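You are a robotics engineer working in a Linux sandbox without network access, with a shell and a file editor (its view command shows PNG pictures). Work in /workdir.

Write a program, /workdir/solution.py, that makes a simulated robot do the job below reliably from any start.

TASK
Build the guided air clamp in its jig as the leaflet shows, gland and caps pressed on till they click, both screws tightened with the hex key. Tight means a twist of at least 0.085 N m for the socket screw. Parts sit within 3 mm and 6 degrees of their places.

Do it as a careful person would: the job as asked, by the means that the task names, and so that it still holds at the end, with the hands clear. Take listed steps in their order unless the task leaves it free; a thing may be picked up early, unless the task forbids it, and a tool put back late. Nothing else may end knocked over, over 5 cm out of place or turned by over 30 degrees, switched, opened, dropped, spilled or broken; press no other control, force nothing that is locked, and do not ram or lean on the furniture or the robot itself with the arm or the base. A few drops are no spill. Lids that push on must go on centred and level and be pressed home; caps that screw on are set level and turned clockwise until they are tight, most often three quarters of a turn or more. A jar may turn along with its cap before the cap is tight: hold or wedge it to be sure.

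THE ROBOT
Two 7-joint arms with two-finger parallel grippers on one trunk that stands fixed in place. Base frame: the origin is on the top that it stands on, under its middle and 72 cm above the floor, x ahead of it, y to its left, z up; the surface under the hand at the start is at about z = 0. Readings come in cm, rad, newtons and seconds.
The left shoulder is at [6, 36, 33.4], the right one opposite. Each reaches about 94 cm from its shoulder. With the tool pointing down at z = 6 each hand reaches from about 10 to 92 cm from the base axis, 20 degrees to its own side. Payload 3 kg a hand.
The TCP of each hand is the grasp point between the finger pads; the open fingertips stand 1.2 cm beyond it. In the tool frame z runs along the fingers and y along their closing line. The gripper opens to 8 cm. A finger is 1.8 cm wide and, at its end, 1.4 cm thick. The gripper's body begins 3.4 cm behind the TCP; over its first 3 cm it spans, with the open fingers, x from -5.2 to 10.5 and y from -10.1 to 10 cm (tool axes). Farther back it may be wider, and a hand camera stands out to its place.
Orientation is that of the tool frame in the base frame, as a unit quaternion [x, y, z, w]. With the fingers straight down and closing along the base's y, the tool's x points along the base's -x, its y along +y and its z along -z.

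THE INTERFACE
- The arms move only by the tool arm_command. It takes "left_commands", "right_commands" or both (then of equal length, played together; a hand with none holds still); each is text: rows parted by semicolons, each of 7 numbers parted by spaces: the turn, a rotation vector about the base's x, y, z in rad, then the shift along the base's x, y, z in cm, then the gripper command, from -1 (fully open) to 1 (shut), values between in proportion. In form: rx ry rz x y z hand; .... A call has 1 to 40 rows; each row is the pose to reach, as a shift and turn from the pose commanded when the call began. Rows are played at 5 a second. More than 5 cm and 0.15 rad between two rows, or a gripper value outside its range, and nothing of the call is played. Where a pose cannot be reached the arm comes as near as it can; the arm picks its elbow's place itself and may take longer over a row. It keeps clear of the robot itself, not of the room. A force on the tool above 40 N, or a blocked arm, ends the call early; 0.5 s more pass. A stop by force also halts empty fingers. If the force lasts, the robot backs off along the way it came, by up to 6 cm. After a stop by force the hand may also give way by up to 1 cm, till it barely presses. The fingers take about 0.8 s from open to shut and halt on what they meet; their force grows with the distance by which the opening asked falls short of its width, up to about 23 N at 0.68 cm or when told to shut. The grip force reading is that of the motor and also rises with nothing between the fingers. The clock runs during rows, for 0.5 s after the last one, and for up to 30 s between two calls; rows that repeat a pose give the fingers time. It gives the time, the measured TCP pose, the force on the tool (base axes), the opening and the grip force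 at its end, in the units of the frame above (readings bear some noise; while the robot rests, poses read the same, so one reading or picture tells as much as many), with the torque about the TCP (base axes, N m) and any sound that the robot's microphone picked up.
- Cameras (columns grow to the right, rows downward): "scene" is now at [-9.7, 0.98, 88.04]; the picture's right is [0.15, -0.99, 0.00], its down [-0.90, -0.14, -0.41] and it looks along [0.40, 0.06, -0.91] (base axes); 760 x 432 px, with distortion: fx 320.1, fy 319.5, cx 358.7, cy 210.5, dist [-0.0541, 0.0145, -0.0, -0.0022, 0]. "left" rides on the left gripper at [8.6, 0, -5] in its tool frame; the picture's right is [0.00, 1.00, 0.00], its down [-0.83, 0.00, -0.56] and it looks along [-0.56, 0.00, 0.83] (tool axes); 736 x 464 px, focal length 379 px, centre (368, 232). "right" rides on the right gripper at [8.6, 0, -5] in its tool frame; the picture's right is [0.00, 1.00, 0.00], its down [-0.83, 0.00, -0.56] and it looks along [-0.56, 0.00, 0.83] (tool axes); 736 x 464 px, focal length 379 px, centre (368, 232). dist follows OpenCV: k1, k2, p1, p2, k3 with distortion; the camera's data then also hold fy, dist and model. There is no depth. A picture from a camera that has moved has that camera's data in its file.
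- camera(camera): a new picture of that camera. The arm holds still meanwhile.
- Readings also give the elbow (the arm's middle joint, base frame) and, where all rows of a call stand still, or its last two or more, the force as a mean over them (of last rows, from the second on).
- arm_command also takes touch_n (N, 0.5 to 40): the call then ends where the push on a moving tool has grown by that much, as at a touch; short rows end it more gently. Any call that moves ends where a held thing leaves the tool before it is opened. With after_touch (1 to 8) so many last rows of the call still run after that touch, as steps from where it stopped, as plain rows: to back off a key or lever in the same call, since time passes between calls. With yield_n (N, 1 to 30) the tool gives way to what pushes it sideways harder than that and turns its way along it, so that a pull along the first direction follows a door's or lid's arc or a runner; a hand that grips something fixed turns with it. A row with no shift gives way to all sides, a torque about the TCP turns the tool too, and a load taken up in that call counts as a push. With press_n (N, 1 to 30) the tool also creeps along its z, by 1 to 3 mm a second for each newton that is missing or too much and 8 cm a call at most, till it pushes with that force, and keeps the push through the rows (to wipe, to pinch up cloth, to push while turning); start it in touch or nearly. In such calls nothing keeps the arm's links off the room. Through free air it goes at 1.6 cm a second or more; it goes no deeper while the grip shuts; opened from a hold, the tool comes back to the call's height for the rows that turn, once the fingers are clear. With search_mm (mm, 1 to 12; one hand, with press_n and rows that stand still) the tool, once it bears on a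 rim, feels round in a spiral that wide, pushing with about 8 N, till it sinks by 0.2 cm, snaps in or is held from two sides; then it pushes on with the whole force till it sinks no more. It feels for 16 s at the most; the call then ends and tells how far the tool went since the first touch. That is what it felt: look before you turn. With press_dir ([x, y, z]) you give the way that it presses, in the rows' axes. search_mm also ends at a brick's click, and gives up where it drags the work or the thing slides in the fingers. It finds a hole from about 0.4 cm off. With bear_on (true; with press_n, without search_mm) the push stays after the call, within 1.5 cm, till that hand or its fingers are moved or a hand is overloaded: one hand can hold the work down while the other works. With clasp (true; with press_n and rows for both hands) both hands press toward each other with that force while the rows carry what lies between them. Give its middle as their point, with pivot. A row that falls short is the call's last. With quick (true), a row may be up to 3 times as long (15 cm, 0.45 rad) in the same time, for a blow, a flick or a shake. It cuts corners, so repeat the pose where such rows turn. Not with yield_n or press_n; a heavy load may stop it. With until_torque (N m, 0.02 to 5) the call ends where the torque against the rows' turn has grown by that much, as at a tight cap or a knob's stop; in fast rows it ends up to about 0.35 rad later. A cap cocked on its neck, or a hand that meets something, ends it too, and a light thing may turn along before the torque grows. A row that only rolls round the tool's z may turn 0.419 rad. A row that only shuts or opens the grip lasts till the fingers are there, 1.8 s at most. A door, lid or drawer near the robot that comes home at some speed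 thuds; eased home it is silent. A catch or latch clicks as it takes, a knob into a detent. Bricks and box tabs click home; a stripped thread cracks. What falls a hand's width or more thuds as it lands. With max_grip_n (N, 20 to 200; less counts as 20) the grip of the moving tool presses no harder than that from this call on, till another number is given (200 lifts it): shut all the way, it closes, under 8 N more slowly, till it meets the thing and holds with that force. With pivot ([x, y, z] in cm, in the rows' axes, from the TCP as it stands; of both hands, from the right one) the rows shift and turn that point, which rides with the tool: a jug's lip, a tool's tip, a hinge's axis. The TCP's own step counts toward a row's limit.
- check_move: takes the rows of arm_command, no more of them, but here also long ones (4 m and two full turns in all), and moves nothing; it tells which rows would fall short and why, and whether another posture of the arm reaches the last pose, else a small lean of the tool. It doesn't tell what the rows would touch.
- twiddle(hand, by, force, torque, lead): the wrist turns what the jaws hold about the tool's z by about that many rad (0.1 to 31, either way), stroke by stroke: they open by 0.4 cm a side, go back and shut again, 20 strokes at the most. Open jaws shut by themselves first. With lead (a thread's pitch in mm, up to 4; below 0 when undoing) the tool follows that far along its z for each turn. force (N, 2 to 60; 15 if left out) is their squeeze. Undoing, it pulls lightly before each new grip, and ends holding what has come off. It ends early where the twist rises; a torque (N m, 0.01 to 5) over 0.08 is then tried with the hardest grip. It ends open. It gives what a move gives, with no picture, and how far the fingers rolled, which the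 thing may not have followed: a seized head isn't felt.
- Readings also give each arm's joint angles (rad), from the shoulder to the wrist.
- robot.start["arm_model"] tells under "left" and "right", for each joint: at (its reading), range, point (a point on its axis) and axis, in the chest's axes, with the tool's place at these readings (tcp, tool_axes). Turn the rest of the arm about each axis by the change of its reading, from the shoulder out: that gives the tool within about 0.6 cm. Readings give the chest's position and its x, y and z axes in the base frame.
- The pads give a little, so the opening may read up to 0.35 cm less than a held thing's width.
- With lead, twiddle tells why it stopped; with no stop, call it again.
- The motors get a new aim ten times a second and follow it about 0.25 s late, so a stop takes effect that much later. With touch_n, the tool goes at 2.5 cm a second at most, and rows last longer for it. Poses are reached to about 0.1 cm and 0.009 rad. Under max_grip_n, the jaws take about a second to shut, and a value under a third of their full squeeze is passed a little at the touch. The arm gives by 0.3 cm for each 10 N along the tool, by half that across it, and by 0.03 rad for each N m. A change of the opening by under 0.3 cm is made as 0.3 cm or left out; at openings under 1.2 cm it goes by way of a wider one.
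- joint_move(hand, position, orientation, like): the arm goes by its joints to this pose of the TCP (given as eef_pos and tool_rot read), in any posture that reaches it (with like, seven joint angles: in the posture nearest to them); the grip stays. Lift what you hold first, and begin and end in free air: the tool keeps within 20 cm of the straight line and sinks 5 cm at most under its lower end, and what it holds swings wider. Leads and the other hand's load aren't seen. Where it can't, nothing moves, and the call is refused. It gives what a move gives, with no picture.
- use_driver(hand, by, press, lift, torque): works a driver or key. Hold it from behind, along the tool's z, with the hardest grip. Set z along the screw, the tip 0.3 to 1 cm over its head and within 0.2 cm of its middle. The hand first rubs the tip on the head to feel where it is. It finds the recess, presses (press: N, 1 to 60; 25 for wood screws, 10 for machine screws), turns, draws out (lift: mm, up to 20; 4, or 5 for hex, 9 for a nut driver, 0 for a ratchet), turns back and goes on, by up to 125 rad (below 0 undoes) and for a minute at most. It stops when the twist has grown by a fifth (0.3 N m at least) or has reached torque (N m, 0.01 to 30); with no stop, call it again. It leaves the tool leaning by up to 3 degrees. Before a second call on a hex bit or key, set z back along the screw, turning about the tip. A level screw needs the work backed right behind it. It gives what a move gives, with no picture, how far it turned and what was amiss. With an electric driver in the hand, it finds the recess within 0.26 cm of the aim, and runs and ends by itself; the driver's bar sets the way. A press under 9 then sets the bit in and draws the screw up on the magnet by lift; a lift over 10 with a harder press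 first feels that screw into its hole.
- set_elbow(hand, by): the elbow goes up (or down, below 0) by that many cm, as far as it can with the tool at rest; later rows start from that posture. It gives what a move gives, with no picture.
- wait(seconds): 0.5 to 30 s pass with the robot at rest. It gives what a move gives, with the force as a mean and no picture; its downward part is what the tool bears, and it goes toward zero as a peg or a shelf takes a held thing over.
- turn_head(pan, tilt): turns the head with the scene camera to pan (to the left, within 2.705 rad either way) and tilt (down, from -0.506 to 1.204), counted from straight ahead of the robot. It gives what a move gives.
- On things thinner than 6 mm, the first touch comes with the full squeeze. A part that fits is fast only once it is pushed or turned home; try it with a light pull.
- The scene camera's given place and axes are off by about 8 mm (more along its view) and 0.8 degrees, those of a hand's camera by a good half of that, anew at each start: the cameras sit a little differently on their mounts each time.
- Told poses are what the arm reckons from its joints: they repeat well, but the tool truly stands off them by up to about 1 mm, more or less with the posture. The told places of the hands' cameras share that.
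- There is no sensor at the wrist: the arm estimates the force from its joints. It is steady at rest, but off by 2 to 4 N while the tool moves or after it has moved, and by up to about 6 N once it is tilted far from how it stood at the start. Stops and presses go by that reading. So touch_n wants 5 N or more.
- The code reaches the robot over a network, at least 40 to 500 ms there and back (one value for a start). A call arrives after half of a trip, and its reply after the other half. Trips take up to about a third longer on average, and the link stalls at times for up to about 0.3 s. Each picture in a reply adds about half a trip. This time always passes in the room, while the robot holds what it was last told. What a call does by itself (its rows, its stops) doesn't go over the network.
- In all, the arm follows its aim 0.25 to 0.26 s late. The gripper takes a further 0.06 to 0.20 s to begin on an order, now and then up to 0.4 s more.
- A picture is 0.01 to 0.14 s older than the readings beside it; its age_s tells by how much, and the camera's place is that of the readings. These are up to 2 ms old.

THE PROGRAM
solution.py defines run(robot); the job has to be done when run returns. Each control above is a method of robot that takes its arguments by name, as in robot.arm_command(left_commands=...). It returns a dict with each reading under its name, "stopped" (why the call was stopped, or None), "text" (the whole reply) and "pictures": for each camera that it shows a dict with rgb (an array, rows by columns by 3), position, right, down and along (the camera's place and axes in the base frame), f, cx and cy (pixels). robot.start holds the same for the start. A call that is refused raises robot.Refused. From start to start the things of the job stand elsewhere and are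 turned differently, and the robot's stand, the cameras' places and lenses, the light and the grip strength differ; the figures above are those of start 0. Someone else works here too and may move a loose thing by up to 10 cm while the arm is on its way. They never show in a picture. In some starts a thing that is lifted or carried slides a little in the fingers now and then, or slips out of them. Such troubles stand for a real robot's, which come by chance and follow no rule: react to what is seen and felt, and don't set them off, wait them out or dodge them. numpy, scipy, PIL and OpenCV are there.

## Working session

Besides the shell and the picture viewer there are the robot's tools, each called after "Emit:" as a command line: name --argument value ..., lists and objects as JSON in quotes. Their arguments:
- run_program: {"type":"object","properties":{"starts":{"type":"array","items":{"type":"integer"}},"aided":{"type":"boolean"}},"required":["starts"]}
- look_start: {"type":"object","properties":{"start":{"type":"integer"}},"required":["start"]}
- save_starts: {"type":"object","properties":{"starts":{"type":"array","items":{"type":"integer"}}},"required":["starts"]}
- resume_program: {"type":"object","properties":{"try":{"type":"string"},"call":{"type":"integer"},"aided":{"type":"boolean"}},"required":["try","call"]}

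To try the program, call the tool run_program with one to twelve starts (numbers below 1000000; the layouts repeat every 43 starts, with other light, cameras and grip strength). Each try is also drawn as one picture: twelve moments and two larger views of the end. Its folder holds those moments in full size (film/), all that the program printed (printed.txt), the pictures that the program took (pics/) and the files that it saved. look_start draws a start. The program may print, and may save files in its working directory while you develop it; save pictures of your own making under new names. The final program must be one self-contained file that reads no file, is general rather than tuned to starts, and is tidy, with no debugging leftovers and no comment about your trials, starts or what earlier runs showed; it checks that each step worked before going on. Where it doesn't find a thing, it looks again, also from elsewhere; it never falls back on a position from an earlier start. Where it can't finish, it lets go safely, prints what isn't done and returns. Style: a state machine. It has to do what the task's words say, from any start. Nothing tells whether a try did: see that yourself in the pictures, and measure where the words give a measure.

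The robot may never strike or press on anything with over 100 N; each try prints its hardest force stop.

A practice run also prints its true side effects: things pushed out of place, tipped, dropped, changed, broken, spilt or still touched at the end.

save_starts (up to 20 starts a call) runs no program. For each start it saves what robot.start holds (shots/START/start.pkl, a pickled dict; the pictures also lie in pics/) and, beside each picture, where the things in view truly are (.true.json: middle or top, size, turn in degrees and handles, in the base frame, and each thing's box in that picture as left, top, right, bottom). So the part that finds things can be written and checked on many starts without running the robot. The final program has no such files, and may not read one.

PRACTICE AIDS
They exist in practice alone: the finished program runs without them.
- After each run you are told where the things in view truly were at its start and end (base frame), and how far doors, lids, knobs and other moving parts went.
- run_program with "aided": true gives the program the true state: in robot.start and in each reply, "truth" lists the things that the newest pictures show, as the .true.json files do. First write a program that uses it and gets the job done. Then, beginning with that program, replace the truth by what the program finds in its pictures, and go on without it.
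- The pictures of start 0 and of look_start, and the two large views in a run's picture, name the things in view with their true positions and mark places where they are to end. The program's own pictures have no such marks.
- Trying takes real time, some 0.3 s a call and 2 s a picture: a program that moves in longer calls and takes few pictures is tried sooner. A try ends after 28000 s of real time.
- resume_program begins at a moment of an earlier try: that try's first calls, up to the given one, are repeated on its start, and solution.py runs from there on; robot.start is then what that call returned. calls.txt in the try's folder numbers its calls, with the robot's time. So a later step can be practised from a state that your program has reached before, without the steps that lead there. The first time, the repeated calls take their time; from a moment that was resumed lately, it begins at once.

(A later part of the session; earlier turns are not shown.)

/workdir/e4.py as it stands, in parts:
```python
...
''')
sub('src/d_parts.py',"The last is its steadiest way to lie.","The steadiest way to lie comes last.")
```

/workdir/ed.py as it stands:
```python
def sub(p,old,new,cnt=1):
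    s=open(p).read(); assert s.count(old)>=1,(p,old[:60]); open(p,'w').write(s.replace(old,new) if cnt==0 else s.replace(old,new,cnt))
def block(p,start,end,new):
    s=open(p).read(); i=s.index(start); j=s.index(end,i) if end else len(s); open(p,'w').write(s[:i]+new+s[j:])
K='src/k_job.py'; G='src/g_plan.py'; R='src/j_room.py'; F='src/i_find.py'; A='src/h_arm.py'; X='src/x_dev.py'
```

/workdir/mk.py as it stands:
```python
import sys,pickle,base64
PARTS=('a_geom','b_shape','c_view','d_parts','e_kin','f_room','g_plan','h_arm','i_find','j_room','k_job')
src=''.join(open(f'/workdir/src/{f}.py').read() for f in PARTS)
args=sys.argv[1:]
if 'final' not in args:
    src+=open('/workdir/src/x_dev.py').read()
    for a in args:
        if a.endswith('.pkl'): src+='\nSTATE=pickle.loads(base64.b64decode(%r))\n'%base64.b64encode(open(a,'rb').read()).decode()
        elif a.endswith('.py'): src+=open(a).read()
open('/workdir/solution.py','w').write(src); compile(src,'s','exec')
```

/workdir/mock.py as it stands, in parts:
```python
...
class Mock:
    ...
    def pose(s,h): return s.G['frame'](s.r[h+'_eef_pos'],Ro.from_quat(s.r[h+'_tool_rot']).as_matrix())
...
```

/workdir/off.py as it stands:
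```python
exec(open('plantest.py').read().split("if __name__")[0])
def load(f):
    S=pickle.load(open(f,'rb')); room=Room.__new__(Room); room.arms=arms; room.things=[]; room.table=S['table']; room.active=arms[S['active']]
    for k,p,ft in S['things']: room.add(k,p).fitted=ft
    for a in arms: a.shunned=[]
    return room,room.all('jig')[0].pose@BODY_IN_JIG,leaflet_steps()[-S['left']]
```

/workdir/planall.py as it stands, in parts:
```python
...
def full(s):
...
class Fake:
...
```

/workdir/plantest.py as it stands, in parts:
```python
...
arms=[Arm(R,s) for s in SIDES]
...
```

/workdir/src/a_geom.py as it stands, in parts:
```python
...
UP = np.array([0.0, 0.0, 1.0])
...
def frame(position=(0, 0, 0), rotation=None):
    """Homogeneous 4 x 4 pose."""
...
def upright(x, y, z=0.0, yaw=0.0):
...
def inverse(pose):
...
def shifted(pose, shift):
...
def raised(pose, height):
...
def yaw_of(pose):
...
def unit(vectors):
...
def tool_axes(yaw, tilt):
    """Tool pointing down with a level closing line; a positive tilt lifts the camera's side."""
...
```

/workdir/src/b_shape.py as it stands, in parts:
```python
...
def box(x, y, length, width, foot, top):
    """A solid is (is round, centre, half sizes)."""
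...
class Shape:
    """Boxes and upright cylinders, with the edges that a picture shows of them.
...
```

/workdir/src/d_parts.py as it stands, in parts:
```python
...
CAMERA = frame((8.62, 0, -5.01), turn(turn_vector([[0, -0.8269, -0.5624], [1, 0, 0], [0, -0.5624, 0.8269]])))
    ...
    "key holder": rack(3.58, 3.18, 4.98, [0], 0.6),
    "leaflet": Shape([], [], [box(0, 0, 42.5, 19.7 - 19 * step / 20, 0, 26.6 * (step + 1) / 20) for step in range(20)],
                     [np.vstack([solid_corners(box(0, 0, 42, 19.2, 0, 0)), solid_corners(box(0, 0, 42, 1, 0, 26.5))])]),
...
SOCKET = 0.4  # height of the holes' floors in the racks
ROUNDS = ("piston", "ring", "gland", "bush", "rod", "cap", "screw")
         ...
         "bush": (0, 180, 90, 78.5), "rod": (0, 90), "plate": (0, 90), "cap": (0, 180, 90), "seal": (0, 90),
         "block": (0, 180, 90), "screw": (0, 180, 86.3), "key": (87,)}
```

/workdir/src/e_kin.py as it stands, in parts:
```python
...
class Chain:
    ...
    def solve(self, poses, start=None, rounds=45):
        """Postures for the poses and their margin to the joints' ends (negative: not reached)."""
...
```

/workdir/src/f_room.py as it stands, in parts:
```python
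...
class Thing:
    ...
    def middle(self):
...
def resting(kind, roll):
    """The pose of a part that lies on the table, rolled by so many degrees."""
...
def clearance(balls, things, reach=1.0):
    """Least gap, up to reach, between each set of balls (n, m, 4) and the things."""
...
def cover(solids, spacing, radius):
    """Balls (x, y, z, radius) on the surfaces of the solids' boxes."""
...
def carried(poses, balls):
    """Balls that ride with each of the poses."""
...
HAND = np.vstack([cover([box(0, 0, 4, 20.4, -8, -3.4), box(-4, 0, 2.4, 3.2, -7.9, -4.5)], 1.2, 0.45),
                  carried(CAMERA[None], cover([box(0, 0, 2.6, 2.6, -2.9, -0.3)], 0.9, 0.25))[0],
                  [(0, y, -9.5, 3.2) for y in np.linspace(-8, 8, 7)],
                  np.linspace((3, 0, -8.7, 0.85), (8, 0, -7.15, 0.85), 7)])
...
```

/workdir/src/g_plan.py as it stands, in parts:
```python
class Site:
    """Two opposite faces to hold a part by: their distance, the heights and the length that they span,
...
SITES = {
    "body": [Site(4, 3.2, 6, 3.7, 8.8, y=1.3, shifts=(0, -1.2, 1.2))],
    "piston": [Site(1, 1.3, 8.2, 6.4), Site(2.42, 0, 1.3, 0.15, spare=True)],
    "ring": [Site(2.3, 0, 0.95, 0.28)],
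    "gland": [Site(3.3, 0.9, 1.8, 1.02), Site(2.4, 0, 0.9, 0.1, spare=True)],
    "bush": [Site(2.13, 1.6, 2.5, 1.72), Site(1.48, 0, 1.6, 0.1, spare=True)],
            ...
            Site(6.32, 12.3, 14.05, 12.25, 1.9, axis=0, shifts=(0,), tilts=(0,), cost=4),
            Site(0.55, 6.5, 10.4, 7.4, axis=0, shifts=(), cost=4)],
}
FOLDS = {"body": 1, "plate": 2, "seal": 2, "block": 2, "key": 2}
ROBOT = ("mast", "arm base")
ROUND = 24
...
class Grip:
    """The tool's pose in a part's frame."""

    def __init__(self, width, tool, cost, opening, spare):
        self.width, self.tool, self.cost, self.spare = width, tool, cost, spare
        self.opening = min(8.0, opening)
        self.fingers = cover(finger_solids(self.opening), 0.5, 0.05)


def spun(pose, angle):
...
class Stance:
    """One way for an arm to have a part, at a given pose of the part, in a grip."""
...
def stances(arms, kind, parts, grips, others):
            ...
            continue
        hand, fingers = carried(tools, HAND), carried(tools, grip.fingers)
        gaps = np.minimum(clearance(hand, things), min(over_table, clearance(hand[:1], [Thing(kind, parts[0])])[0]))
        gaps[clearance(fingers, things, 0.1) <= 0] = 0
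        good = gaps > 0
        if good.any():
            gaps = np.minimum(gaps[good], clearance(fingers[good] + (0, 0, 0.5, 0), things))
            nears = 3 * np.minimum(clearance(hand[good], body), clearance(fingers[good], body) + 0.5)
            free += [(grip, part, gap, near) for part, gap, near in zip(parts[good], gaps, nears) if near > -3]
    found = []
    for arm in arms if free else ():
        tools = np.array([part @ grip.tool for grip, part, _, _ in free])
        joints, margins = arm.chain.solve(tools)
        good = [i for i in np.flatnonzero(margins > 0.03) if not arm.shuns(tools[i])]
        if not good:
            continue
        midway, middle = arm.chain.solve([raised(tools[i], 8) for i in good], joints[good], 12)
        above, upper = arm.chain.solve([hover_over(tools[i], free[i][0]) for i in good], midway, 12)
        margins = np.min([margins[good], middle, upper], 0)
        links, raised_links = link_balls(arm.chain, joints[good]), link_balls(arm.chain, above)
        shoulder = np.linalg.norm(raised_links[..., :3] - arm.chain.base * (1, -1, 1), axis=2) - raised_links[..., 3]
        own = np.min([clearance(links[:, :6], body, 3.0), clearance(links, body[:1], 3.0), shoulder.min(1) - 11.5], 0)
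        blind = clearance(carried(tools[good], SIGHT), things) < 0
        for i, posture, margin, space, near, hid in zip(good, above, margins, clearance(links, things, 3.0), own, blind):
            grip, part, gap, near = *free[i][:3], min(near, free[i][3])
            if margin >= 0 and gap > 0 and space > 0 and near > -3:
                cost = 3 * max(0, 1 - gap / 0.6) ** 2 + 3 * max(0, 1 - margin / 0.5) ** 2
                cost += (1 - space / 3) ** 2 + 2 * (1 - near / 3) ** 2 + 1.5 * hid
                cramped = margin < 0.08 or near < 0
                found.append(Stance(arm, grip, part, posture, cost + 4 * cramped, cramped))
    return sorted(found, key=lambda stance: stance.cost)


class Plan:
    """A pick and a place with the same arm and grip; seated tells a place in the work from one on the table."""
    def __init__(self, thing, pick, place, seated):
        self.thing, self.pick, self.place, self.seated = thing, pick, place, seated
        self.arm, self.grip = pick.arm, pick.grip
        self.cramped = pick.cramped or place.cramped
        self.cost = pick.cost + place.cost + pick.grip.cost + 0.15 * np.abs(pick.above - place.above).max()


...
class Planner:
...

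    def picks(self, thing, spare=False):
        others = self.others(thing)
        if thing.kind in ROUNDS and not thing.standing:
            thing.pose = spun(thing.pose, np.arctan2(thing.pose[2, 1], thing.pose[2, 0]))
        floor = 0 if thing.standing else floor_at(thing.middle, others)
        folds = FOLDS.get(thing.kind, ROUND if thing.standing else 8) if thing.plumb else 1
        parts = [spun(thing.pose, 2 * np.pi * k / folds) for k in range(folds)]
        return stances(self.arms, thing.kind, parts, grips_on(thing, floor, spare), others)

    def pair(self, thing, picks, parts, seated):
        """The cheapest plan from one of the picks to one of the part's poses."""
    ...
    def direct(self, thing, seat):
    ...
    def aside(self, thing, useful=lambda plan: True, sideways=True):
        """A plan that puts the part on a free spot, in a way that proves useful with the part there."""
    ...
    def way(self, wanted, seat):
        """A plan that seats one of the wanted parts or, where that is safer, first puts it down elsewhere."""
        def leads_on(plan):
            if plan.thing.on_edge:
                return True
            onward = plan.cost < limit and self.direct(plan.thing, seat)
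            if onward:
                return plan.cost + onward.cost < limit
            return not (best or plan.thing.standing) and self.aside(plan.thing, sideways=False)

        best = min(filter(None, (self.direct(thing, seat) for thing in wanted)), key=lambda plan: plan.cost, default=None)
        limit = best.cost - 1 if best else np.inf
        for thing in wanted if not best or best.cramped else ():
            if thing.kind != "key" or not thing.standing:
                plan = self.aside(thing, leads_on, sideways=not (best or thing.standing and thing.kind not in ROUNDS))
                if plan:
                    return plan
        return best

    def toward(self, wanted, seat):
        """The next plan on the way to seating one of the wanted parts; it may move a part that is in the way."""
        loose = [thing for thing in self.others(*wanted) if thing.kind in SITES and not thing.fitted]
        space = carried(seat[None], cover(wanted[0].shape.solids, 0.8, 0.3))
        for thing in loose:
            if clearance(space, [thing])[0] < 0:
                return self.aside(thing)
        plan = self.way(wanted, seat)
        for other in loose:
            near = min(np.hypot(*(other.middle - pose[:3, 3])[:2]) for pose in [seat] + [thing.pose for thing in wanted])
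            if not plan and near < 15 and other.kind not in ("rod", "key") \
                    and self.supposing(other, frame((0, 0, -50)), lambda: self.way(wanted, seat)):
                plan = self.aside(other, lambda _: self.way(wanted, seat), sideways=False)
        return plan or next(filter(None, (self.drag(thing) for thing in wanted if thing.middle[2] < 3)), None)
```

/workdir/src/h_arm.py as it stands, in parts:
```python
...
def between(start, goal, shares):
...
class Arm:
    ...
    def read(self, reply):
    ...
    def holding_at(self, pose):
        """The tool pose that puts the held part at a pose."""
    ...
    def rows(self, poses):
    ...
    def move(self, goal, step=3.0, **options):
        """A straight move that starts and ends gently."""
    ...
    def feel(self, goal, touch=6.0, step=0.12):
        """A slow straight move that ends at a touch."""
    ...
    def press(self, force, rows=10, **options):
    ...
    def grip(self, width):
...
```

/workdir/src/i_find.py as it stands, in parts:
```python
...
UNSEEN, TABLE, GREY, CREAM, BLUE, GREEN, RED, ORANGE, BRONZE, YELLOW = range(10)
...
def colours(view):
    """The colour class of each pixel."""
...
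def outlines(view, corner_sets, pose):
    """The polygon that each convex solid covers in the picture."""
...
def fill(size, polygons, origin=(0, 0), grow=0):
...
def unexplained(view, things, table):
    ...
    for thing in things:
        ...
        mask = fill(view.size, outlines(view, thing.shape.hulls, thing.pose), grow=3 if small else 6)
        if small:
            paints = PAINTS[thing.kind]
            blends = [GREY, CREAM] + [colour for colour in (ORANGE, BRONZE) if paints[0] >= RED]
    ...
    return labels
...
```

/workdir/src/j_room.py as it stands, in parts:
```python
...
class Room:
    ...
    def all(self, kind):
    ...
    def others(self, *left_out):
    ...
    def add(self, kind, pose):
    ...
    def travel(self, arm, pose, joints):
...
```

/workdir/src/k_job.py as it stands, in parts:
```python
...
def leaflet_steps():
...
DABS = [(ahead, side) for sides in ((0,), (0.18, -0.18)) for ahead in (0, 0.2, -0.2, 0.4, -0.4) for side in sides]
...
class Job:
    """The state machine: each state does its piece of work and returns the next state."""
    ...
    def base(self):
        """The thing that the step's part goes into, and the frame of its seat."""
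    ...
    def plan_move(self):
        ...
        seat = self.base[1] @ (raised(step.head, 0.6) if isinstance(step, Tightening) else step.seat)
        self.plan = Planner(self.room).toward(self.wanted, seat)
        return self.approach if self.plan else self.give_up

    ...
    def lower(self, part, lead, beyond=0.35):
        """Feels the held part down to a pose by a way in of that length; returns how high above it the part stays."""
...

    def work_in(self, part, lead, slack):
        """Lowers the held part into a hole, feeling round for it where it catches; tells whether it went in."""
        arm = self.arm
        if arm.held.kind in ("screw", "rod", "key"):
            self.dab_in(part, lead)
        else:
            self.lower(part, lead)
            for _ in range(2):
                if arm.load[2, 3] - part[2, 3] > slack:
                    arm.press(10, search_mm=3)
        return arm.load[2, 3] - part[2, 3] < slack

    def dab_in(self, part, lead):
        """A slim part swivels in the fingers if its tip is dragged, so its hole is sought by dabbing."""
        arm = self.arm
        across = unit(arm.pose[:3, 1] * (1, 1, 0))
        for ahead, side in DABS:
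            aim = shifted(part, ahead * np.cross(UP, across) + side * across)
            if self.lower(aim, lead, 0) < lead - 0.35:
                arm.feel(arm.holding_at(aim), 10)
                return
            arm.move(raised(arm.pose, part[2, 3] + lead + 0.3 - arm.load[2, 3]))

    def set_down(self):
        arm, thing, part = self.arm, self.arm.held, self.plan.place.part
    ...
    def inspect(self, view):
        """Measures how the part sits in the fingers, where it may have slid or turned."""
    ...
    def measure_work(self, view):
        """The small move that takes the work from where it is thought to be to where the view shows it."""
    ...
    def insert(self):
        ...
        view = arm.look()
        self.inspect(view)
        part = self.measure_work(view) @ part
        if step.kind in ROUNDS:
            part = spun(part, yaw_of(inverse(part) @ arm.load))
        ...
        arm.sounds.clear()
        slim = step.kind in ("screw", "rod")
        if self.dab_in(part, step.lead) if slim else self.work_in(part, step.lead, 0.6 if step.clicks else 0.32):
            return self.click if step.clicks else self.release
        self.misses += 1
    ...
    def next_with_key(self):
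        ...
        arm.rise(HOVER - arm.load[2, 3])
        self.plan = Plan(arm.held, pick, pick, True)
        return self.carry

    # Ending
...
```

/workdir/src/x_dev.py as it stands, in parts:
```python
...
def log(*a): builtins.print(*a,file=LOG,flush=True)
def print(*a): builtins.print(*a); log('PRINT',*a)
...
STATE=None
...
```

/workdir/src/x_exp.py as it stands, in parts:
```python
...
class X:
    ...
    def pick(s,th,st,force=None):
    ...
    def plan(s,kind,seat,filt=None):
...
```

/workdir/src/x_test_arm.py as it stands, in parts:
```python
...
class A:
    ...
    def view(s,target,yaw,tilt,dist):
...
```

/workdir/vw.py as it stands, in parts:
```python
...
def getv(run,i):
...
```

```bash
cd /workdir && python - <<'E'
exec(open('ed.py').read())
block(K,'    def work_in(self, part, lead, slack):','    def set_down(self):','''    def work_in(self, part, lead, slack):
        """Lowers the held part into a hole, feeling round for it where it catches; tells whether it went in."""
        arm = self.arm
        if arm.held.kind in ("screw", "rod", "key"):
            return self.dab_in(part, lead) and arm.load[2, 3] - part[2, 3] < slack
        self.lower(part, lead)
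        for _ in range(2):
            if arm.load[2, 3] - part[2, 3] > slack:
                arm.press(10, search_mm=3)
        return arm.load[2, 3] - part[2, 3] < slack

    def dab_in(self, part, lead):
        """A slim part swivels in the fingers if its tip is dragged, so its hole is sought by dabbing."""
        arm = self.arm
        across = unit(arm.pose[:3, 1] * (1, 1, 0))
        for ahead, side in DABS:
            aim = shifted(part, ahead * np.cross(UP, across) + side * across)
            if self.lower(aim, lead, 0) < lead - 0.35:
                arm.feel(arm.holding_at(aim), 10)
                return True
            arm.move(raised(arm.pose, part[2, 3] + lead + 0.3 - arm.load[2, 3]))
        return False

''')
sub(K,'''        slim = step.kind in ("screw", "rod")
        if self.dab_in(part, step.lead) if slim else self.work_in(part, step.lead, 0.6 if step.clicks else 0.32):
''','''        if self.work_in(part, step.lead, 0.6 if step.clicks else 0.32 + step.falls * (step.kind == "screw")):
''')
sub(K,'''        self.plan = Plan(arm.held, pick, pick, True)
        return self.carry
''','''        part = frame((self.base[1] @ self.step.seat)[:3, 3], pick.part[:3, :3])
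        self.plan = Plan(arm.held, pick, Stance(arm, pick.grip, part, pick.above, pick.cost, pick.cramped), True)
        return self.carry
''')
sub(G,'Site(0.55, 6.5, 10.4, 7.4, axis=0, shifts=(), cost=4)','Site(0.55, 7.9, 10.4, 8, axis=0, spare=True, cost=4)')
sub('src/d_parts.py','"key": (87,)','"key": (180, 87)')
sub(G,'for thing in wanted if thing.middle[2] < 3)), None)','for thing in wanted if thing.pose[2, 2] < 0.97 or thing.middle[2] < 3)), None)')
E
python mk.py; cat > t4.py <<'E'
import sys
exec(open('off.py').read())
room,B,step=load('runs/056_start26/s0057.pkl'); P=Planner(room)
room.things[:]=[t for t in room.things if t.kind not in SITES or t.kind=='key']
for st in leaflet_steps()[:-3]: room.add(st.kind,B@raised(st.seat,-st.falls)).fitted=True
key=room.all('key')[0]; seat=room.all('key holder')[0].pose@upright(0,0,SOCKET)
rng=np.random.default_rng(int(sys.argv[1]))
for n in range(int(sys.argv[2])):
    roll=(180,87,87)[n%3]
    while 1:
        key.pose=upright(rng.uniform(10,55),rng.uniform(-45,25),0,rng.uniform(0,6.3))@resting('key',roll)
        if clearance(carried(key.pose[None],cover(key.shape.solids,.8,.1)),room.others(key))[0]>0 and key.middle[0]>8: break
    t0=time.time(); out=[]; m=key.middle
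    for k in range(5):
        p=P.toward([key],seat)
        if not p: out.append('NONE picks %d'%len(P.picks(key,True))); break
        out.append(f"{p.arm.side} w{p.grip.width} c{p.cost:.1f} tilt {np.degrees(np.arcsin(p.pick.tool[2,0])):.0f}>{np.degrees(np.arcsin(p.place.tool[2,0])):.0f} z{p.place.part[2,2]:.2f} {'seat' if p.seated else p.place.part[:2,3].round()}")
        if p.seated or not p.grip.width: break
        p.thing.pose=p.place.part
    print(roll,m.round(),round(time.time()-t0),out,flush=True)
E
(timeout 500 python t4.py 1 12 > /tmp/a.txt & timeout 500 python t4.py 2 12 > /tmp/b.txt; wait); cat /tmp/a.txt /tmp/b.txt
```

```text
180 [33. 22.  7.] 10 ['left w0.55 c6.8 tilt 65>-28 z0.05 [36. 14.]', 'right w6.32 c6.7 tilt 20>-67 z1.00 seat']
87 [10. 15.  1.] 20 ['left w6.32 c9.2 tilt 40>40 z0.05 [22.  6.]', 'right w6.32 c16.6 tilt 20>-67 z1.00 seat']
87 [31. 13.  1.] 1 ['right w6.32 c4.6 tilt 20>-67 z1.00 seat']
180 [ 30. -36.   7.] 28 ['left w0.55 c8.2 tilt 60>-33 z0.05 [ 24. -16.]', 'right w6.32 c17.0 tilt 20>-67 z1.00 seat']
87 [ 22. -18.   1.] 9 ['left w6.32 c17.4 tilt -20>67 z1.00 seat']
87 [51. 12.  1.] 8 ['left w0 c0.0 tilt 0>0 z0.05 [53. 13.]']
180 [ 22. -34.   7.] 9 ['right w0.55 c15.7 tilt 70>-23 z0.05 [ 42. -44.]', 'left w6.32 c6.7 tilt -20>67 z1.00 seat']
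87 [ 28. -32.   1.] 11 ['left w0.55 c5.1 tilt 10>10 z0.05 [14. -6.]', 'left w6.32 c5.1 tilt -20>67 z1.00 seat']
87 [42. -8.  1.] 9 ['left w0.55 c9.0 tilt 35>35 z0.05 [23. 18.]', 'right w6.32 c4.6 tilt 20>-67 z1.00 seat']
180 [12. -8.  7.] 8 ['left w0 c1.4 tilt 34>34 z-1.00 [ 17. -13.]']
87 [ 31. -31.   1.] 27 ['left w0.55 c4.2 tilt 25>25 z0.05 [ 22. -18.]', 'right w6.32 c12.8 tilt 20>-67 z1.00 seat']
87 [26. -9.  1.] 1 ['right w6.32 c6.1 tilt 20>-67 z1.00 seat']
180 [ 22. -24.   7.] 28 ['left w0.55 c8.7 tilt 60>-33 z0.05 [ 24. -16.]', 'right w6.32 c17.0 tilt 20>-67 z1.00 seat']
87 [ 25. -40.   1.] 1 ['right w6.32 c4.9 tilt 40>-47 z1.00 seat']
87 [32. 26.  1.] 10 ['right w6.32 c13.8 tilt 20>-67 z1.00 seat']
180 [ 28. -32.   7.] 27 ['left w0.55 c8.2 tilt 60>-33 z0.05 [ 24. -16.]', 'right w6.32 c17.0 tilt 20>-67 z1.00 seat']
87 [26. 16.  1.] 1 ['right w6.32 c4.3 tilt 20>-67 z1.00 seat']
87 [26. 27.  1.] 1 ['left w6.32 c9.9 tilt 50>-37 z1.00 seat']
180 [ 41. -37.   7.] 27 ['left w0.55 c11.7 tilt 60>-33 z0.05 [ 22. -18.]', 'right w6.32 c12.8 tilt 20>-67 z1.00 seat']
87 [13. 20.  1.] 28 ['right w0.55 c4.4 tilt 40>40 z0.05 [22.  6.]', 'right w6.32 c16.6 tilt 20>-67 z1.00 seat']
87 [25. 23.  1.] 35 ['right w0.55 c4.4 tilt 40>40 z0.05 [22.  6.]', 'right w6.32 c16.6 tilt 20>-67 z1.00 seat']
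180 [25. -8.  7.] 17 ['left w0.55 c20.1 tilt 60>-33 z0.05 [ 24. -16.]', 'right w6.32 c17.0 tilt 20>-67 z1.00 seat']
87 [25. 14.  1.] 9 ['right w6.32 c12.8 tilt 20>-67 z1.00 seat']
87 [23. 29.  1.] 17 ['right w0.55 c4.4 tilt 40>40 z0.05 [22.  6.]', 'right w6.32 c16.6 tilt 20>-67 z1.00 seat']
```

```bash
cd /workdir && python - <<'E'
exec(open('ed.py').read())
sub(G,'''    """The tool's pose in a part's frame."""

    def __init__(self, width, tool, cost, opening, spare):
        self.width, self.tool, self.cost, self.spare = width, tool, cost, spare
''','''    """The tool's pose in a part's frame; it is blind if the part's foot is out of the camera's view."""

    def __init__(self, width, tool, cost, opening, spare):
        _, down, along = inverse(tool @ CAMERA)[:3, 3]
        self.blind = not spare and abs(down) > 0.6 * along
        self.width, self.tool, self.cost, self.spare = width, tool, cost + 15 * self.blind, spare
''')
sub(G,'self.cramped = pick.cramped or place.cramped','self.awkward = pick.cramped or place.cramped or self.grip.blind')
sub(G,'not best or best.cramped else','not best or best.awkward else')
sub(K,'''        self.inspect(view)
        part = self.measure_work(view) @ part
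''','''        if not self.plan.grip.blind:
            self.inspect(view)
            part = self.measure_work(view) @ part
''')
E
grep -n "cramped" src/*.py | cut -c1-140; python mk.py; (timeout 560 python t4.py 1 12 > /tmp/a.txt & timeout 560 python t4.py 2 12 > /tmp/b.txt; wait); cat /tmp/a.txt /tmp/b.txt
```

```text
src/g_plan.py:95:    def __init__(self, arm, grip, part, above, cost, cramped):
src/g_plan.py:96:        self.arm, self.grip, self.part, self.above, self.cost, self.cramped = arm, grip, part, above, cost, cramped
src/g_plan.py:145:                cramped = margin < 0.08 or near < 0
src/g_plan.py:146:                found.append(Stance(arm, grip, part, posture, cost + 4 * cramped, cramped))
src/g_plan.py:156:        self.awkward = pick.cramped or place.cramped or self.grip.blind
src/k_job.py:172:        """Goes over the part; a cramped place for it is first tried with the empty hand."""
src/k_job.py:175:        for stance in [self.plan.place] * bool(self.plan.place.cramped) + [self.plan.pick]:
src/k_job.py:549:        self.plan = Plan(arm.held, pick, Stance(arm, pick.grip, part, pick.above, pick.cost, pick.cramped), True)
src/x_dev.py:74:            p=job.plan; log('   PLAN',p.thing.kind,p.arm.side,'seat' if p.seated else f'aside {p.place.part[:3,3]}',f'c{p.co
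180 [33. 22.  7.] 18 ['left w0.55 c6.8 tilt 65>-28 z0.05 [36. 14.]', 'right w6.32 c21.7 tilt 20>-67 z1.00 seat']
87 [10. 15.  1.] 19 ['left w6.32 c9.2 tilt 40>40 z0.05 [22.  6.]', 'right w6.32 c31.6 tilt 20>-67 z1.00 seat']
87 [31. 13.  1.] 1 ['left w6.32 c5.8 tilt -20>67 z1.00 seat']
180 [ 30. -36.   7.] 27 ['left w0.55 c8.2 tilt 60>-33 z0.05 [ 24. -16.]', 'right w6.32 c32.0 tilt 20>-67 z1.00 seat']
87 [ 22. -18.   1.] 9 ['left w6.32 c17.4 tilt -20>67 z1.00 seat']
87 [51. 12.  1.] 9 ['left w0 c0.0 tilt 0>0 z0.05 [53. 13.]']
180 [ 22. -34.   7.] 10 ['right w0.55 c15.7 tilt 70>-23 z0.05 [ 42. -44.]', 'left w6.32 c6.7 tilt -20>67 z1.00 seat']
87 [ 28. -32.   1.] 11 ['left w0.55 c5.1 tilt 10>10 z0.05 [14. -6.]', 'left w6.32 c5.1 tilt -20>67 z1.00 seat']
87 [42. -8.  1.] 9 ['left w0.55 c9.0 tilt 35>35 z0.05 [23. 18.]', 'left w6.32 c6.6 tilt -20>67 z1.00 seat']
180 [12. -8.  7.] 8 ['left w0 c1.4 tilt 34>34 z-1.00 [ 17. -13.]']
87 [ 31. -31.   1.] 26 ['left w0.55 c4.2 tilt 25>25 z0.05 [ 22. -18.]', 'right w6.32 c27.8 tilt 20>-67 z1.00 seat']
87 [26. -9.  1.] 8 ['left w6.32 c17.9 tilt -20>67 z1.00 seat']
180 [ 22. -24.   7.] 27 ['left w0.55 c8.7 tilt 60>-33 z0.05 [ 24. -16.]', 'right w6.32 c32.0 tilt 20>-67 z1.00 seat']
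87 [ 25. -40.   1.] 1 ['right w6.32 c6.0 tilt 50>-37 z1.00 seat']
87 [32. 26.  1.] 9 ['right w6.32 c15.4 tilt -20>67 z1.00 seat']
180 [ 28. -32.   7.] 27 ['left w0.55 c8.2 tilt 60>-33 z0.05 [ 24. -16.]', 'right w6.32 c32.0 tilt 20>-67 z1.00 seat']
87 [26. 16.  1.] 10 ['right w6.32 c13.5 tilt -20>67 z1.00 seat']
87 [26. 27.  1.] 1 ['left w6.32 c9.9 tilt 50>-37 z1.00 seat']
180 [ 41. -37.   7.] 26 ['left w0.55 c11.7 tilt 60>-33 z0.05 [ 22. -18.]', 'right w6.32 c27.8 tilt 20>-67 z1.00 seat']
87 [13. 20.  1.] 27 ['right w0.55 c4.4 tilt 40>40 z0.05 [22.  6.]', 'right w6.32 c31.6 tilt 20>-67 z1.00 seat']
87 [25. 23.  1.] 32 ['right w0.55 c4.4 tilt 40>40 z0.05 [22.  6.]', 'right w6.32 c31.6 tilt 20>-67 z1.00 seat']
180 [25. -8.  7.] 16 ['left w0.55 c20.1 tilt 60>-33 z0.05 [ 24. -16.]', 'right w6.32 c32.0 tilt 20>-67 z1.00 seat']
87 [25. 14.  1.] 8 ['right w6.32 c13.3 tilt -20>67 z1.00 seat']
87 [23. 29.  1.] 16 ['right w0.55 c4.4 tilt 40>40 z0.05 [22.  6.]', 'right w6.32 c31.6 tilt 20>-67 z1.00 seat']
```

```bash
cd /workdir && python - <<'E'
exec(open('ed.py').read())
block(G,'    def direct(self, thing, seat):','    def free_spots','''    def direct(self, thing, seat):
        folds = FOLDS.get(thing.kind, ROUND)
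        plays = (0, -0.35, 0.35) if thing.kind == "key" and not thing.standing else (0,)
        parts = [spun(seat, 2 * np.pi * k / folds + play) for k in range(folds) for play in plays]
        return self.pair(thing, self.picks(thing), parts, True)

''')
block(G,'    def way(self, wanted, seat):','    def toward(','''    def way(self, wanted, seat):
        """A plan that seats one of the wanted parts or, where that is safer, first puts it down elsewhere."""
        def leads_on(plan):
            if plan.thing.on_edge:
                return True
            onward = plan.cost < limit and self.direct(plan.thing, seat)
            if onward:
                return plan.cost + onward.cost < limit and not (choosy and onward.awkward)
            return not (best or choosy or plan.thing.standing) and self.aside(plan.thing, sideways=False)

        best = min(filter(None, (self.direct(thing, seat) for thing in wanted)), key=lambda plan: plan.cost, default=None)
        limit = best.cost - 1 if best else np.inf
        for choosy, thing in itertools.product((True, False)[:1 + (not best)], wanted if not best or best.awkward else ()):
            if thing.kind != "key" or not thing.standing:
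                plan = self.aside(thing, leads_on, sideways=not (best or thing.standing and thing.kind not in ROUNDS))
                if plan:
                    return plan
        return best

''')
E
python mk.py; (timeout 560 python t4.py 1 12 > /tmp/a.txt & timeout 560 python t4.py 2 12 > /tmp/b.txt; wait); cat /tmp/a.txt /tmp/b.txt
```

```text
180 [33. 22.  7.] 10 ['left w0.55 c7.2 tilt 65>-28 z0.05 [36. 22.]', 'right w6.32 c5.0 tilt -20>67 z1.00 seat']
87 [10. 15.  1.] 13 ['left w6.32 c10.2 tilt 40>40 z0.05 [14.  6.]', 'right w6.32 c5.2 tilt -20>67 z1.00 seat']
87 [31. 13.  1.] 1 ['left w6.32 c5.8 tilt -20>67 z1.00 seat']
180 [ 30. -36.   7.] 16 ['left w0.55 c8.3 tilt 60>-33 z0.05 [ 32. -24.]', 'left w6.32 c7.3 tilt -20>67 z1.00 seat']
87 [ 22. -18.   1.] 10 ['left w6.32 c17.3 tilt -20>67 z1.00 seat']
87 [51. 12.  1.] 16 ['left w0 c0.0 tilt 0>0 z0.05 [53. 13.]']
180 [ 22. -34.   7.] 10 ['right w0.55 c15.7 tilt 70>-23 z0.05 [ 42. -44.]', 'left w6.32 c6.6 tilt -20>67 z1.00 seat']
87 [ 28. -32.   1.] 12 ['left w0.55 c5.1 tilt 10>10 z0.05 [14. -6.]', 'left w6.32 c5.0 tilt -20>67 z1.00 seat']
87 [42. -8.  1.] 10 ['left w0.55 c9.0 tilt 35>35 z0.05 [23. 18.]', 'left w6.32 c6.6 tilt -20>67 z1.00 seat']
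180 [12. -8.  7.] 15 ['left w0 c1.4 tilt 34>34 z-1.00 [ 17. -13.]']
87 [ 31. -31.   1.] 17 ['left w6.32 c4.5 tilt 30>30 z0.05 [ 14. -18.]', 'left w6.32 c5.1 tilt -20>67 z1.00 seat']
87 [26. -9.  1.] 11 ['left w6.32 c17.8 tilt -20>67 z1.00 seat']
180 [ 22. -24.   7.] 14 ['left w0.55 c8.7 tilt 60>-33 z0.05 [ 32. -24.]', 'left w6.32 c7.3 tilt -20>67 z1.00 seat']
87 [ 25. -40.   1.] 1 ['right w6.32 c6.0 tilt 50>-37 z1.00 seat']
87 [32. 26.  1.] 9 ['right w6.32 c15.4 tilt -20>67 z1.00 seat']
180 [ 28. -32.   7.] 15 ['left w0.55 c8.2 tilt 60>-33 z0.05 [ 32. -24.]', 'left w6.32 c7.3 tilt -20>67 z1.00 seat']
87 [26. 16.  1.] 10 ['right w6.32 c13.5 tilt -20>67 z1.00 seat']
87 [26. 27.  1.] 1 ['left w6.32 c9.4 tilt 50>-37 z1.00 seat']
180 [ 41. -37.   7.] 14 ['left w0.55 c21.5 tilt 60>-33 z0.05 [ 14. -18.]', 'left w6.32 c5.1 tilt -20>67 z1.00 seat']
87 [13. 20.  1.] 16 ['right w0.55 c7.0 tilt 30>30 z0.05 [11. 12.]', 'right w6.32 c5.1 tilt -20>67 z1.00 seat']
87 [25. 23.  1.] 16 ['right w0.55 c4.6 tilt 0>0 z0.05 [14.  6.]', 'right w6.32 c5.2 tilt -20>67 z1.00 seat']
180 [25. -8.  7.] 17 ['left w0.55 c20.7 tilt 60>-33 z0.05 [36. 22.]', 'right w6.32 c5.0 tilt -20>67 z1.00 seat']
87 [25. 14.  1.] 11 ['right w6.32 c13.3 tilt -20>67 z1.00 seat']
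87 [23. 29.  1.] 16 ['right w0.55 c7.1 tilt 35>35 z0.05 [11. 12.]', 'right w6.32 c5.1 tilt -20>67 z1.00 seat']
```

```bash
cd /workdir && python - <<'E'
exec(open('ed.py').read())
sub('src/d_parts.py','''    "leaflet": Shape(''','''    "clamp": Shape([], [], [box(0, 1.3, 9.4, 4.6, 0, 12), box(0, -2, 9.4, 3.2, 0, 6)]),
    "leaflet": Shape(''')
sub(G,'''    def picks(self, thing, spare=False):
        others = self.others(thing)
''','''    def loose(self, *left_out):
        return [thing for thing in self.others(*left_out) if thing.kind in SITES and not thing.fitted]

    def picks(self, thing, spare=False, others=None):
        others = others or self.others(thing)
''')
sub(G,'''        loose = [thing for thing in self.others(*wanted) if thing.kind in SITES and not thing.fitted]
''','''        loose = self.loose(*wanted)
''')
sub(G,'''    def toward(self, wanted, seat):''','''    def clearing(self, clamp):
        """A plan that moves a part away before the growing clamp shuts it in, if there is such a part."""
        def free(thing):
            return any(not pick.cramped for pick in self.picks(thing, True, self.others(*self.loose()) + [clamp]))

        for thing in self.loose():
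            if thing.kind not in ("body", "rod", "key") and np.hypot(*(thing.middle - clamp.middle)[:2]) < 14 and not free(thing):
                plan = self.aside(thing, lambda plan: not plan.awkward and free(plan.thing), sideways=False)
                if plan:
                    return plan
        return None

    def toward(self, wanted, seat):''')
sub(K,'''        self.plan = Planner(self.room).toward(self.wanted, seat)
''','''        planner = Planner(self.room)
        early = step.kind in ("body", "piston", "gland", "plate") and step.tries < 4
        self.plan = early and planner.clearing(Thing("clamp", self.base[1])) or planner.toward(self.wanted, seat)
''')
E
python mk.py; cat > t5.py <<'E'
import sys
exec(open('planall.py').read().split("if __name__=='__main__'")[0])
for s in map(int,sys.argv[1:]):
    T,B=full(s); P=Planner(Fake(T)); t0=time.time(); out=[]; clamp=Thing('clamp',B)
    for t in P.loose():
        d=np.hypot(*(t.middle-clamp.middle)[:2])
        if d<14 and t.kind not in('body','rod','key'):
            p=P.picks(t,True,P.others(*P.loose())+[clamp]); n=sum(not q.cramped for q in p)
            if n<30: out.append(f'({t.kind} {t.middle[:2].round()} {n})')
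    for k in range(3):
        p=P.clearing(clamp)
        if not p: break
        out.append(f'{p.thing.kind}>{p.place.part[:2,3]} c{p.cost:.1f}'); p.thing.pose=p.place.part
    if out: print(s,round(time.time()-t0),*out,flush=True)
E
(timeout 560 python t5.py $(seq 0 21) > /tmp/a.txt 2>&1 & timeout 560 python t5.py $(seq 22 42) > /tmp/b.txt 2>&1; wait); cat /tmp/a.txt /tmp/b.txt
```

```text
0 16 (ring [32.  8.] 14)
2 34 (bush [32.  0.] 0) bush>[22. -6.] c0.2
16 49 (ring [28. -6.] 0) ring>[30. 14.] c2.5
17 21 (cap [18. 11.] 20) (cap [11.  8.] 26)
20 20 (bush [33.  5.] 0) bush>[20.  8.] c0.2
26 26 (bush [32.  3.] 0) bush>[22. -8.] c0.2
28 35 (ring [23.  7.] 0) ring>[ 26. -16.] c3.8
34 26 (bush [26. -6.] 0) bush>[ 16. -14.] c0.2
35 24 (cap [27. 32.] 0) cap>[28.  6.] c0.5
36 15 (cap [ 40. -12.] 24)
38 18 (bush [33.  8.] 0) bush>[22.  2.] c0.2
39 10 (ring [36.  6.] 28)
41 13 (bush [34.  9.] 0) bush>[22. 10.] c0.2
42 5 (bush [45.  3.] 4)
```

```bash
cd /workdir && cat > t6.py <<'E'
import sys,glob
exec(open('off.py').read())
for d in sys.argv[1:]:
    f=sorted(glob.glob(f'runs/{d}/s*.pkl'))[0]
    room,B,step=load(f); P=Planner(room); clamp=Thing('clamp',B); out=[]; t0=time.time()
    for t in P.loose():
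        d_=np.hypot(*(t.middle-clamp.middle)[:2])
        if d_<14 and t.kind not in('body','rod','key'):
            p=P.picks(t,True,P.others(*P.loose())+[clamp]); n=sum(not q.cramped for q in p)
            out.append(f'({t.kind} {t.middle[:2].round()} {n})')
    for k in range(3):
        p=P.clearing(clamp)
        if not p: break
        out.append(f'{p.thing.kind}>{p.place.part[:2,3]} c{p.cost:.1f}'); p.thing.pose=p.place.part
    print(d,B[:2,3].round(1),round(np.degrees(yaw_of(B))),round(time.time()-t0),*out,flush=True)
    if len(sys.argv)==2:
        for t in room.things: print(t.kind,t.pose[:3,3].round(1),round(np.degrees(yaw_of(t.pose))))
E
python t6.py 056_start20; python - <<'E'
exec(open('/workdir/off.py').read())
room,B,step=load('runs/056_start20/s0347.pkl')
for t in room.things: print(t.kind,t.pose[:3,3].round(1),round(np.degrees(yaw_of(t.pose))),t.fitted)
E
```

```text
056_start20 [33.7  5. ] -90 35 (gland [27. 11.] 575) (cap [41.  5.] 0) (bush [36. 16.] 2134) (bush [33.  5.] 0) cap>[20.  8.] c1.0 bush>[20. -4.] c0.2
mast [0. 0. 0.] 0
arm base [ 6. 36.  0.] 0
arm base [  6. -36.   0.] 0
leaflet [59.7 -2.2 -0. ] -91
jig [34.  5.  0.] -90
key [ 44.  -22.    0.4] 91
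rod rack [44.  27.6 -0. ] 90
bush rack [45.2 13.  -0. ] 90
screw rack [44.  -8.   0.1] 90
key holder [ 44. -22.   0.] 90
body [33.7 44.9  0. ] 50
block [ 26.7 -11.8   0. ] 138
plate [ 35.4 -11.4  -0. ] 73
seal [ 19.1 -22.6  -0. ] 74
gland [26.6 11.5  0. ] 0
piston [33.3 33.   0. ] 0
ring [24.7 22.2  0. ] 0
cap [ 37.5 -27.1   0. ] 0
cap [20.  8.  0.] -60
bush [36.3 16.   0. ] 0
screw [ 43.5 -15.7   0. ] 0
screw [ 28.8 -17.6  -0. ] 0
cap [19.3  1.9  0. ] 0
bush [20. -4.  0.] -60
rod [44.  24.6  0.4] 90
rod [44.  30.6  0.4] 90
mast [0. 0. 0.] 0 False
arm base [ 6. 36.  0.] 0 False
arm base [  6. -36.   0.] 0 False
leaflet [59.7 -2.2 -0. ] -91 False
jig [34.  5.  0.] -90 False
key [ 44.  -22.    0.4] 91 False
rod rack [44.  27.6 -0. ] 90 False
bush rack [45.2 13.  -0. ] 90 False
screw rack [44.  -8.   0.1] 90 False
key holder [ 44. -22.   0.] 90 False
body [33.7  5.   0.8] -90 True
block [ 26.7 -11.8   0. ] 138 False
plate [35.   5.   9.8] 90 True
seal [ 19.1 -22.6  -0. ] 74 False
gland [35.   5.   5.9] 135 True
ring [35.   5.   2.9] 60 True
cap [35.  2. 11.] -105 True
cap [40.9  5.1  0. ] 0 False
bush [35.   8.   5.2] 90 True
screw [ 43.5 -15.7   0. ] 0 False
screw [ 28.8 -17.6  -0. ] 0 False
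cap [35.  5. 11.] -60 True
bush [35.   2.   5.2] -90 True
rod [35.   2.   1.6] -60 True
rod [35.   8.   1.6] 120 True
piston [35.   5.   1.6] 0 True
```

```bash
cd /workdir && cat > t7.py <<'E'
import sys,glob
sys.argv=['x']
exec(open('vw.py').read().split("if __name__")[0])
import collections
for run in ['056_start21','056_start60','056_start55','056_start26','056_start19','056_start101']:
    tot=collections.Counter(); worst=[]
    for f in sorted(glob.glob(f'runs/{run}/v*.pkl'))[::2]:
        v=getv(run,f[-7:-4]); lab=colours(v)*fill(v.size,outlines(v,[v.d['table']],np.eye(4))) if v.d['table'] is not None else colours(v)
        for t in v.things[:3]:
            m=fill(v.size,outlines(v,t.shape.hulls,t.pose))
            for c in (BLUE,GREEN,RED,ORANGE,BRONZE,YELLOW):
                own=cv2.morphologyEx(((lab==c)&m).view(np.uint8),cv2.MORPH_OPEN,np.ones((3,3),np.uint8))
                if own.sum()>30: worst.append((t.kind[:4],v.n,c,int(own.sum())))
    print(run,worst[:40])
E
python t7.py
```

```text
056_start21 [('arm ', 67, 9, 265), ('arm ', 69, 9, 202), ('arm ', 71, 9, 114), ('arm ', 79, 9, 205)]
056_start60 [('mast', 19, 4, 60), ('mast', 91, 4, 682), ('mast', 97, 4, 651), ('mast', 103, 4, 709), ('mast', 109, 4, 670), ('mast', 115, 4, 673), ('mast', 121, 4, 625), ('mast', 127, 4, 625), ('mast', 133, 4, 637), ('mast', 139, 4, 630), ('mast', 145, 4, 674)]
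056_start55 [('arm ', 73, 8, 163), ('arm ', 73, 9, 2117), ('mast', 97, 7, 33)]
056_start26 [('arm ', 61, 8, 352)]
056_start19 []
056_start101 []
```

```bash
cd /workdir && python - <<'E'
exec(open('ed.py').read())
sub(F,'''        if small:
            paints''','''        if thing.kind in ROBOT:
            mask &= labels <= CREAM
        elif small:
            paints''')
sub(G,'if near > -3]','if near > -9]')
sub(G,'and near > -3:','and near > -9:')
E
python lt.py 056_start21 "lock cap" | tail -2; python mk.py; python - <<'E'
exec(open('/workdir/off.py').read())
room,B,step=load('runs/056_start21/s0372.pkl')
t=room.add('cap',upright(6.2,-27.4)); P=Planner(room)
for spare in (False,True):
    p=P.picks(t,spare); print(len(p),[(q.arm.side,round(q.cost,1),round(np.degrees(np.arcsin(q.tool[2,0]))),round(np.degrees(yaw_of(q.tool)))) for q in p[:8]])
p=P.toward([t],B@step.seat); print(p and (p.arm.side,p.cost,p.seated,p.grip.width))
E
cat > x_one.py <<'E'
_choose=Job.choose
def _c(job):
    if len(job.steps)<STATE['left']: raise SystemExit
    return _choose(job)
Job.choose=_c
E
python mk.py runs/056_start21/s0372.pkl x_one.py
```

```text
    v064 (35.2, 7.1, 11.8) -174 t1 (8.7, -18.2, 0.8) 129 t0 (35.0, 9.9, 11.8) -136 t0
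    v066 (35.2, 7.1, 11.8) -174 t1 (6.2, -27.4, 0.8) 152 t0 (35.0, 9.9, 11.8) -136 t0
0 []
0 []
None
```

```bash
cd /workdir && cat > x_base.py <<'E'
def _c(job):
    room=job.room; arm=room.arms[0]
    pose=frame((12,-16,24),tool_axes(-np.pi/2,.6)); 
    log(room.travel(arm,pose,arm.chain.solve([pose])[0][0])); arm.grip(2.7)
    for bearing in (90,45):
      b=np.radians(bearing); u=np.array([np.cos(b),np.sin(b),0])
      for name,yaw,tilt in [('to',b+np.pi,70),('to',b+np.pi,60),('to',b+np.pi,40),('to+30',b+np.pi+.5,65),('to-30',b+np.pi-.5,65),('away',b,-20),('away',b,-10)]:
        out=[]; t=np.radians(tilt)
        for r in (12,10.5,9.5,8.6):
            goal=frame(np.array([6,-36,0])+u*r+UP*(.2+1.2*np.cos(t)+.9*abs(np.sin(t))),tool_axes(yaw,t))
            text=job.robot.r.check_move(**arm.rows(between(arm.pose,raised(goal,8),(.5,1))+[raised(goal,4),goal]))['text']
            out.append('ok' if 'would fall short' not in text else text[:150] if r==8.6 else 'X')
        balls=carried(goal[None],HAND)
        log(bearing,name,tilt,'model hand',clearance(balls,room.things[:3]).round(1),'table',(balls[0,:,2]-balls[0,:,3]).min().round(1),'ik',arm.chain.solve([goal])[1].round(2),out)
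    raise SystemExit
Job.choose=_c
E
python mk.py runs/056_start26/s0057.pkl x_base.py
```

```text
(no output)
```

Emit:
resume_program --try "056_start26" --call 57 --aided true

```text
start 26: the program ran to its end; ended at 187 s after 64 calls; force stops 0; side effects: none; picture: runs/058_start26/film.png
truly, at the start (base frame, cm): cylinder body middle [33.9, 44.9, 3.0], turned -177.0 degrees; piston middle [21.5, 26.1, 5.2], turned -108.0 degrees; bumper ring middle [36.6, 23.6, 0.5], turned 157.0 degrees; guide bush middle [32.3, 2.7, 2.1], turned 143.0 degrees; guide rod middle [44.0, 25.5, 5.6], turned -90.0 degrees; guide bush middle [32.6, 35.7, 1.3], turned 52.0 degrees; guide rod middle [44.0, 19.5, 5.6], turned -90.0 degrees; push plate middle [25.3, 5.6, 0.6], turned 80.0 degrees; seal plate middle [49.4, -15.2, 0.4], turned 107.0 degrees; port block middle [22.0, -23.1, 1.5], turned 37.0 degrees; rod gland middle [43.4, -2.2, 0.9], turned -139.0 degrees; lock cap middle [18.8, -2.5, 0.8], turned -91.0 degrees; lock cap middle [29.0, -13.9, 0.8], turned -77.0 degrees; lock cap middle [21.0, -34.3, 0.8], turned -86.0 degrees; socket screw middle [34.2, 12.5, 1.9], turned 150.0 degrees; socket screw middle [35.6, -17.5, 1.9], turned 102.0 degrees
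truly, at the end (base frame, cm): cylinder body middle [33.9, 44.9, 3.0], turned -177.0 degrees; piston middle [21.5, 26.1, 5.2], turned -108.0 degrees; bumper ring middle [36.6, 23.6, 0.5], turned 157.0 degrees; guide bush middle [32.3, 2.7, 2.1], turned 143.0 degrees; guide rod middle [44.0, 25.5, 5.6], turned -90.0 degrees; guide bush middle [32.6, 35.7, 1.3], turned 52.0 degrees; guide rod middle [44.0, 19.5, 5.6], turned -90.0 degrees; push plate middle [25.3, 5.6, 0.6], turned 80.0 degrees; seal plate middle [49.4, -15.2, 0.4], turned 107.0 degrees; port block middle [22.0, -23.1, 1.5], turned 37.0 degrees; rod gland middle [43.4, -2.2, 0.9], turned -139.0 degrees; lock cap middle [18.8, -2.5, 0.8], turned -91.0 degrees; lock cap middle [29.0, -13.9, 0.8], turned -77.0 degrees; lock cap middle [21.0, -34.3, 0.8], turned -86.0 degrees; socket screw middle [34.2, 12.5, 1.9], turned 150.0 degrees; socket screw middle [35.6, -17.5, 1.9], turned 102.0 degrees
```

```bash
cd /workdir && cat runs/058_start26/log.txt | cut -c1-330
```

```text
      REFUSED joint_move it found no way there; nothing moved [ 12. -16.  24.]
      REFUSED joint_move it found no way there; nothing moved [ 12. -16.  34.]
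      REFUSED joint_move it found no way there; nothing moved [ 12. -16.  42.]
      REFUSED joint_move it found no way there; nothing moved [ 12. -16.  42.]
False
90 to 70 model hand [-13.1] table -2.3 ik [-1.] ['X', 'X', 'X', 'left hand would fall short: row 2, 3, 4 (row 2: the arm would meet the other arm; short by 19.8 cm and 0.576 rad; no clear posture reaches the last po']
90 to 60 model hand [-13.] table -1.1 ik [-1.] ['X', 'X', 'X', 'left hand would fall short: row 2, 3, 4 (row 2: the arm would meet the other arm; short by 18.8 cm and 0.524 rad; no clear posture reaches the last po']
90 to 40 model hand [-10.9] table 1.4 ik [0.34] ['X', 'X', 'X', 'left hand would fall short: row 2, 3, 4 (row 2: the arm would meet the other arm; short by 15.3 cm and 0.401 rad; no clear posture reaches the last po']
90 to+30 65 model hand [-11.8] table -1.7 ik [-1.] ['X', 'X', 'X', 'left hand would fall short: row 2, 3, 4 (row 2: the arm would meet the other arm; short by 14.8 cm and 0.349 rad; no clear posture reaches the last po']
90 to-30 65 model hand [-11.8] table -1.7 ik [-1.] ['X', 'X', 'X', 'left hand would fall short: row 2, 3, 4 (row 2: the arm would meet the other arm; short by 23.0 cm and 0.803 rad; no clear posture reaches the last po']
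90 away -20 model hand [-11.] table 2.3 ik [0.51] ['X', 'X', 'X', "left hand would fall short: row 2, 3, 4 (row 2: the arm would meet the robot's body; short by 21.5 cm and 0.524 rad; no clear posture reaches the last"]
90 away -10 model hand [-10.8] table 4.0 ik [0.51] ['X', 'X', 'X', "left hand would fall short: row 2, 3, 4 (row 2: the arm would meet the robot's body; short by 20.1 cm and 0.489 rad; no clear posture reaches the last"]
45 to 70 model hand [-13.1] table -2.3 ik [-1.] ['X', 'X', 'X', 'left hand would fall short: row 2, 3, 4 (row 2: the arm would meet the other arm; short by 24.7 cm and 0.96 rad; no clear posture reaches the last pos']
45 to 60 model hand [-13.] table -1.1 ik [-1.] ['X', 'X', 'X', 'left hand would fall short: row 2, 3, 4 (row 2: the arm would meet the other arm; short by 22.9 cm and 0.873 rad; no clear posture reaches the last po']
45 to 40 model hand [-10.9] table 1.4 ik [0.55] ['X', 'X', 'X', 'left hand would fall short: row 2, 3, 4 (row 2: the arm would meet the other arm; short by 18.8 cm and 0.698 rad; no clear posture reaches the last po']
45 to+30 65 model hand [-11.8] table -1.7 ik [-1.] ['X', 'X', 'X', 'left hand would fall short: row 2, 3, 4 (row 2: the arm would meet the other arm; short by 20.9 cm and 0.681 rad; no clear posture reaches the last po']
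45 to-30 65 model hand [-11.8] table -1.7 ik [0.52] ['X', 'X', 'X', 'left hand would fall short: row 2, 3, 4 (row 2: the arm would meet the other arm; short by 24.5 cm and 1.1 rad; no clear posture reaches the last pose']
45 away -20 model hand [-11.] table 2.3 ik [0.] ['X', 'X', 'X', 'left hand would fall short: row 2, 3, 4 (row 2: the arm would meet the other arm; short by 12.9 cm and 0.175 rad; no clear posture reaches the last po']
45 away -10 model hand [-10.8] table 4.0 ik [0.07] ['X', 'X', 'X', 'left hand would fall short: row 2, 3, 4 (row 2: the arm would meet the other arm; short by 12.5 cm and 0.157 rad; no clear posture reaches the last po']
END 157.7
```

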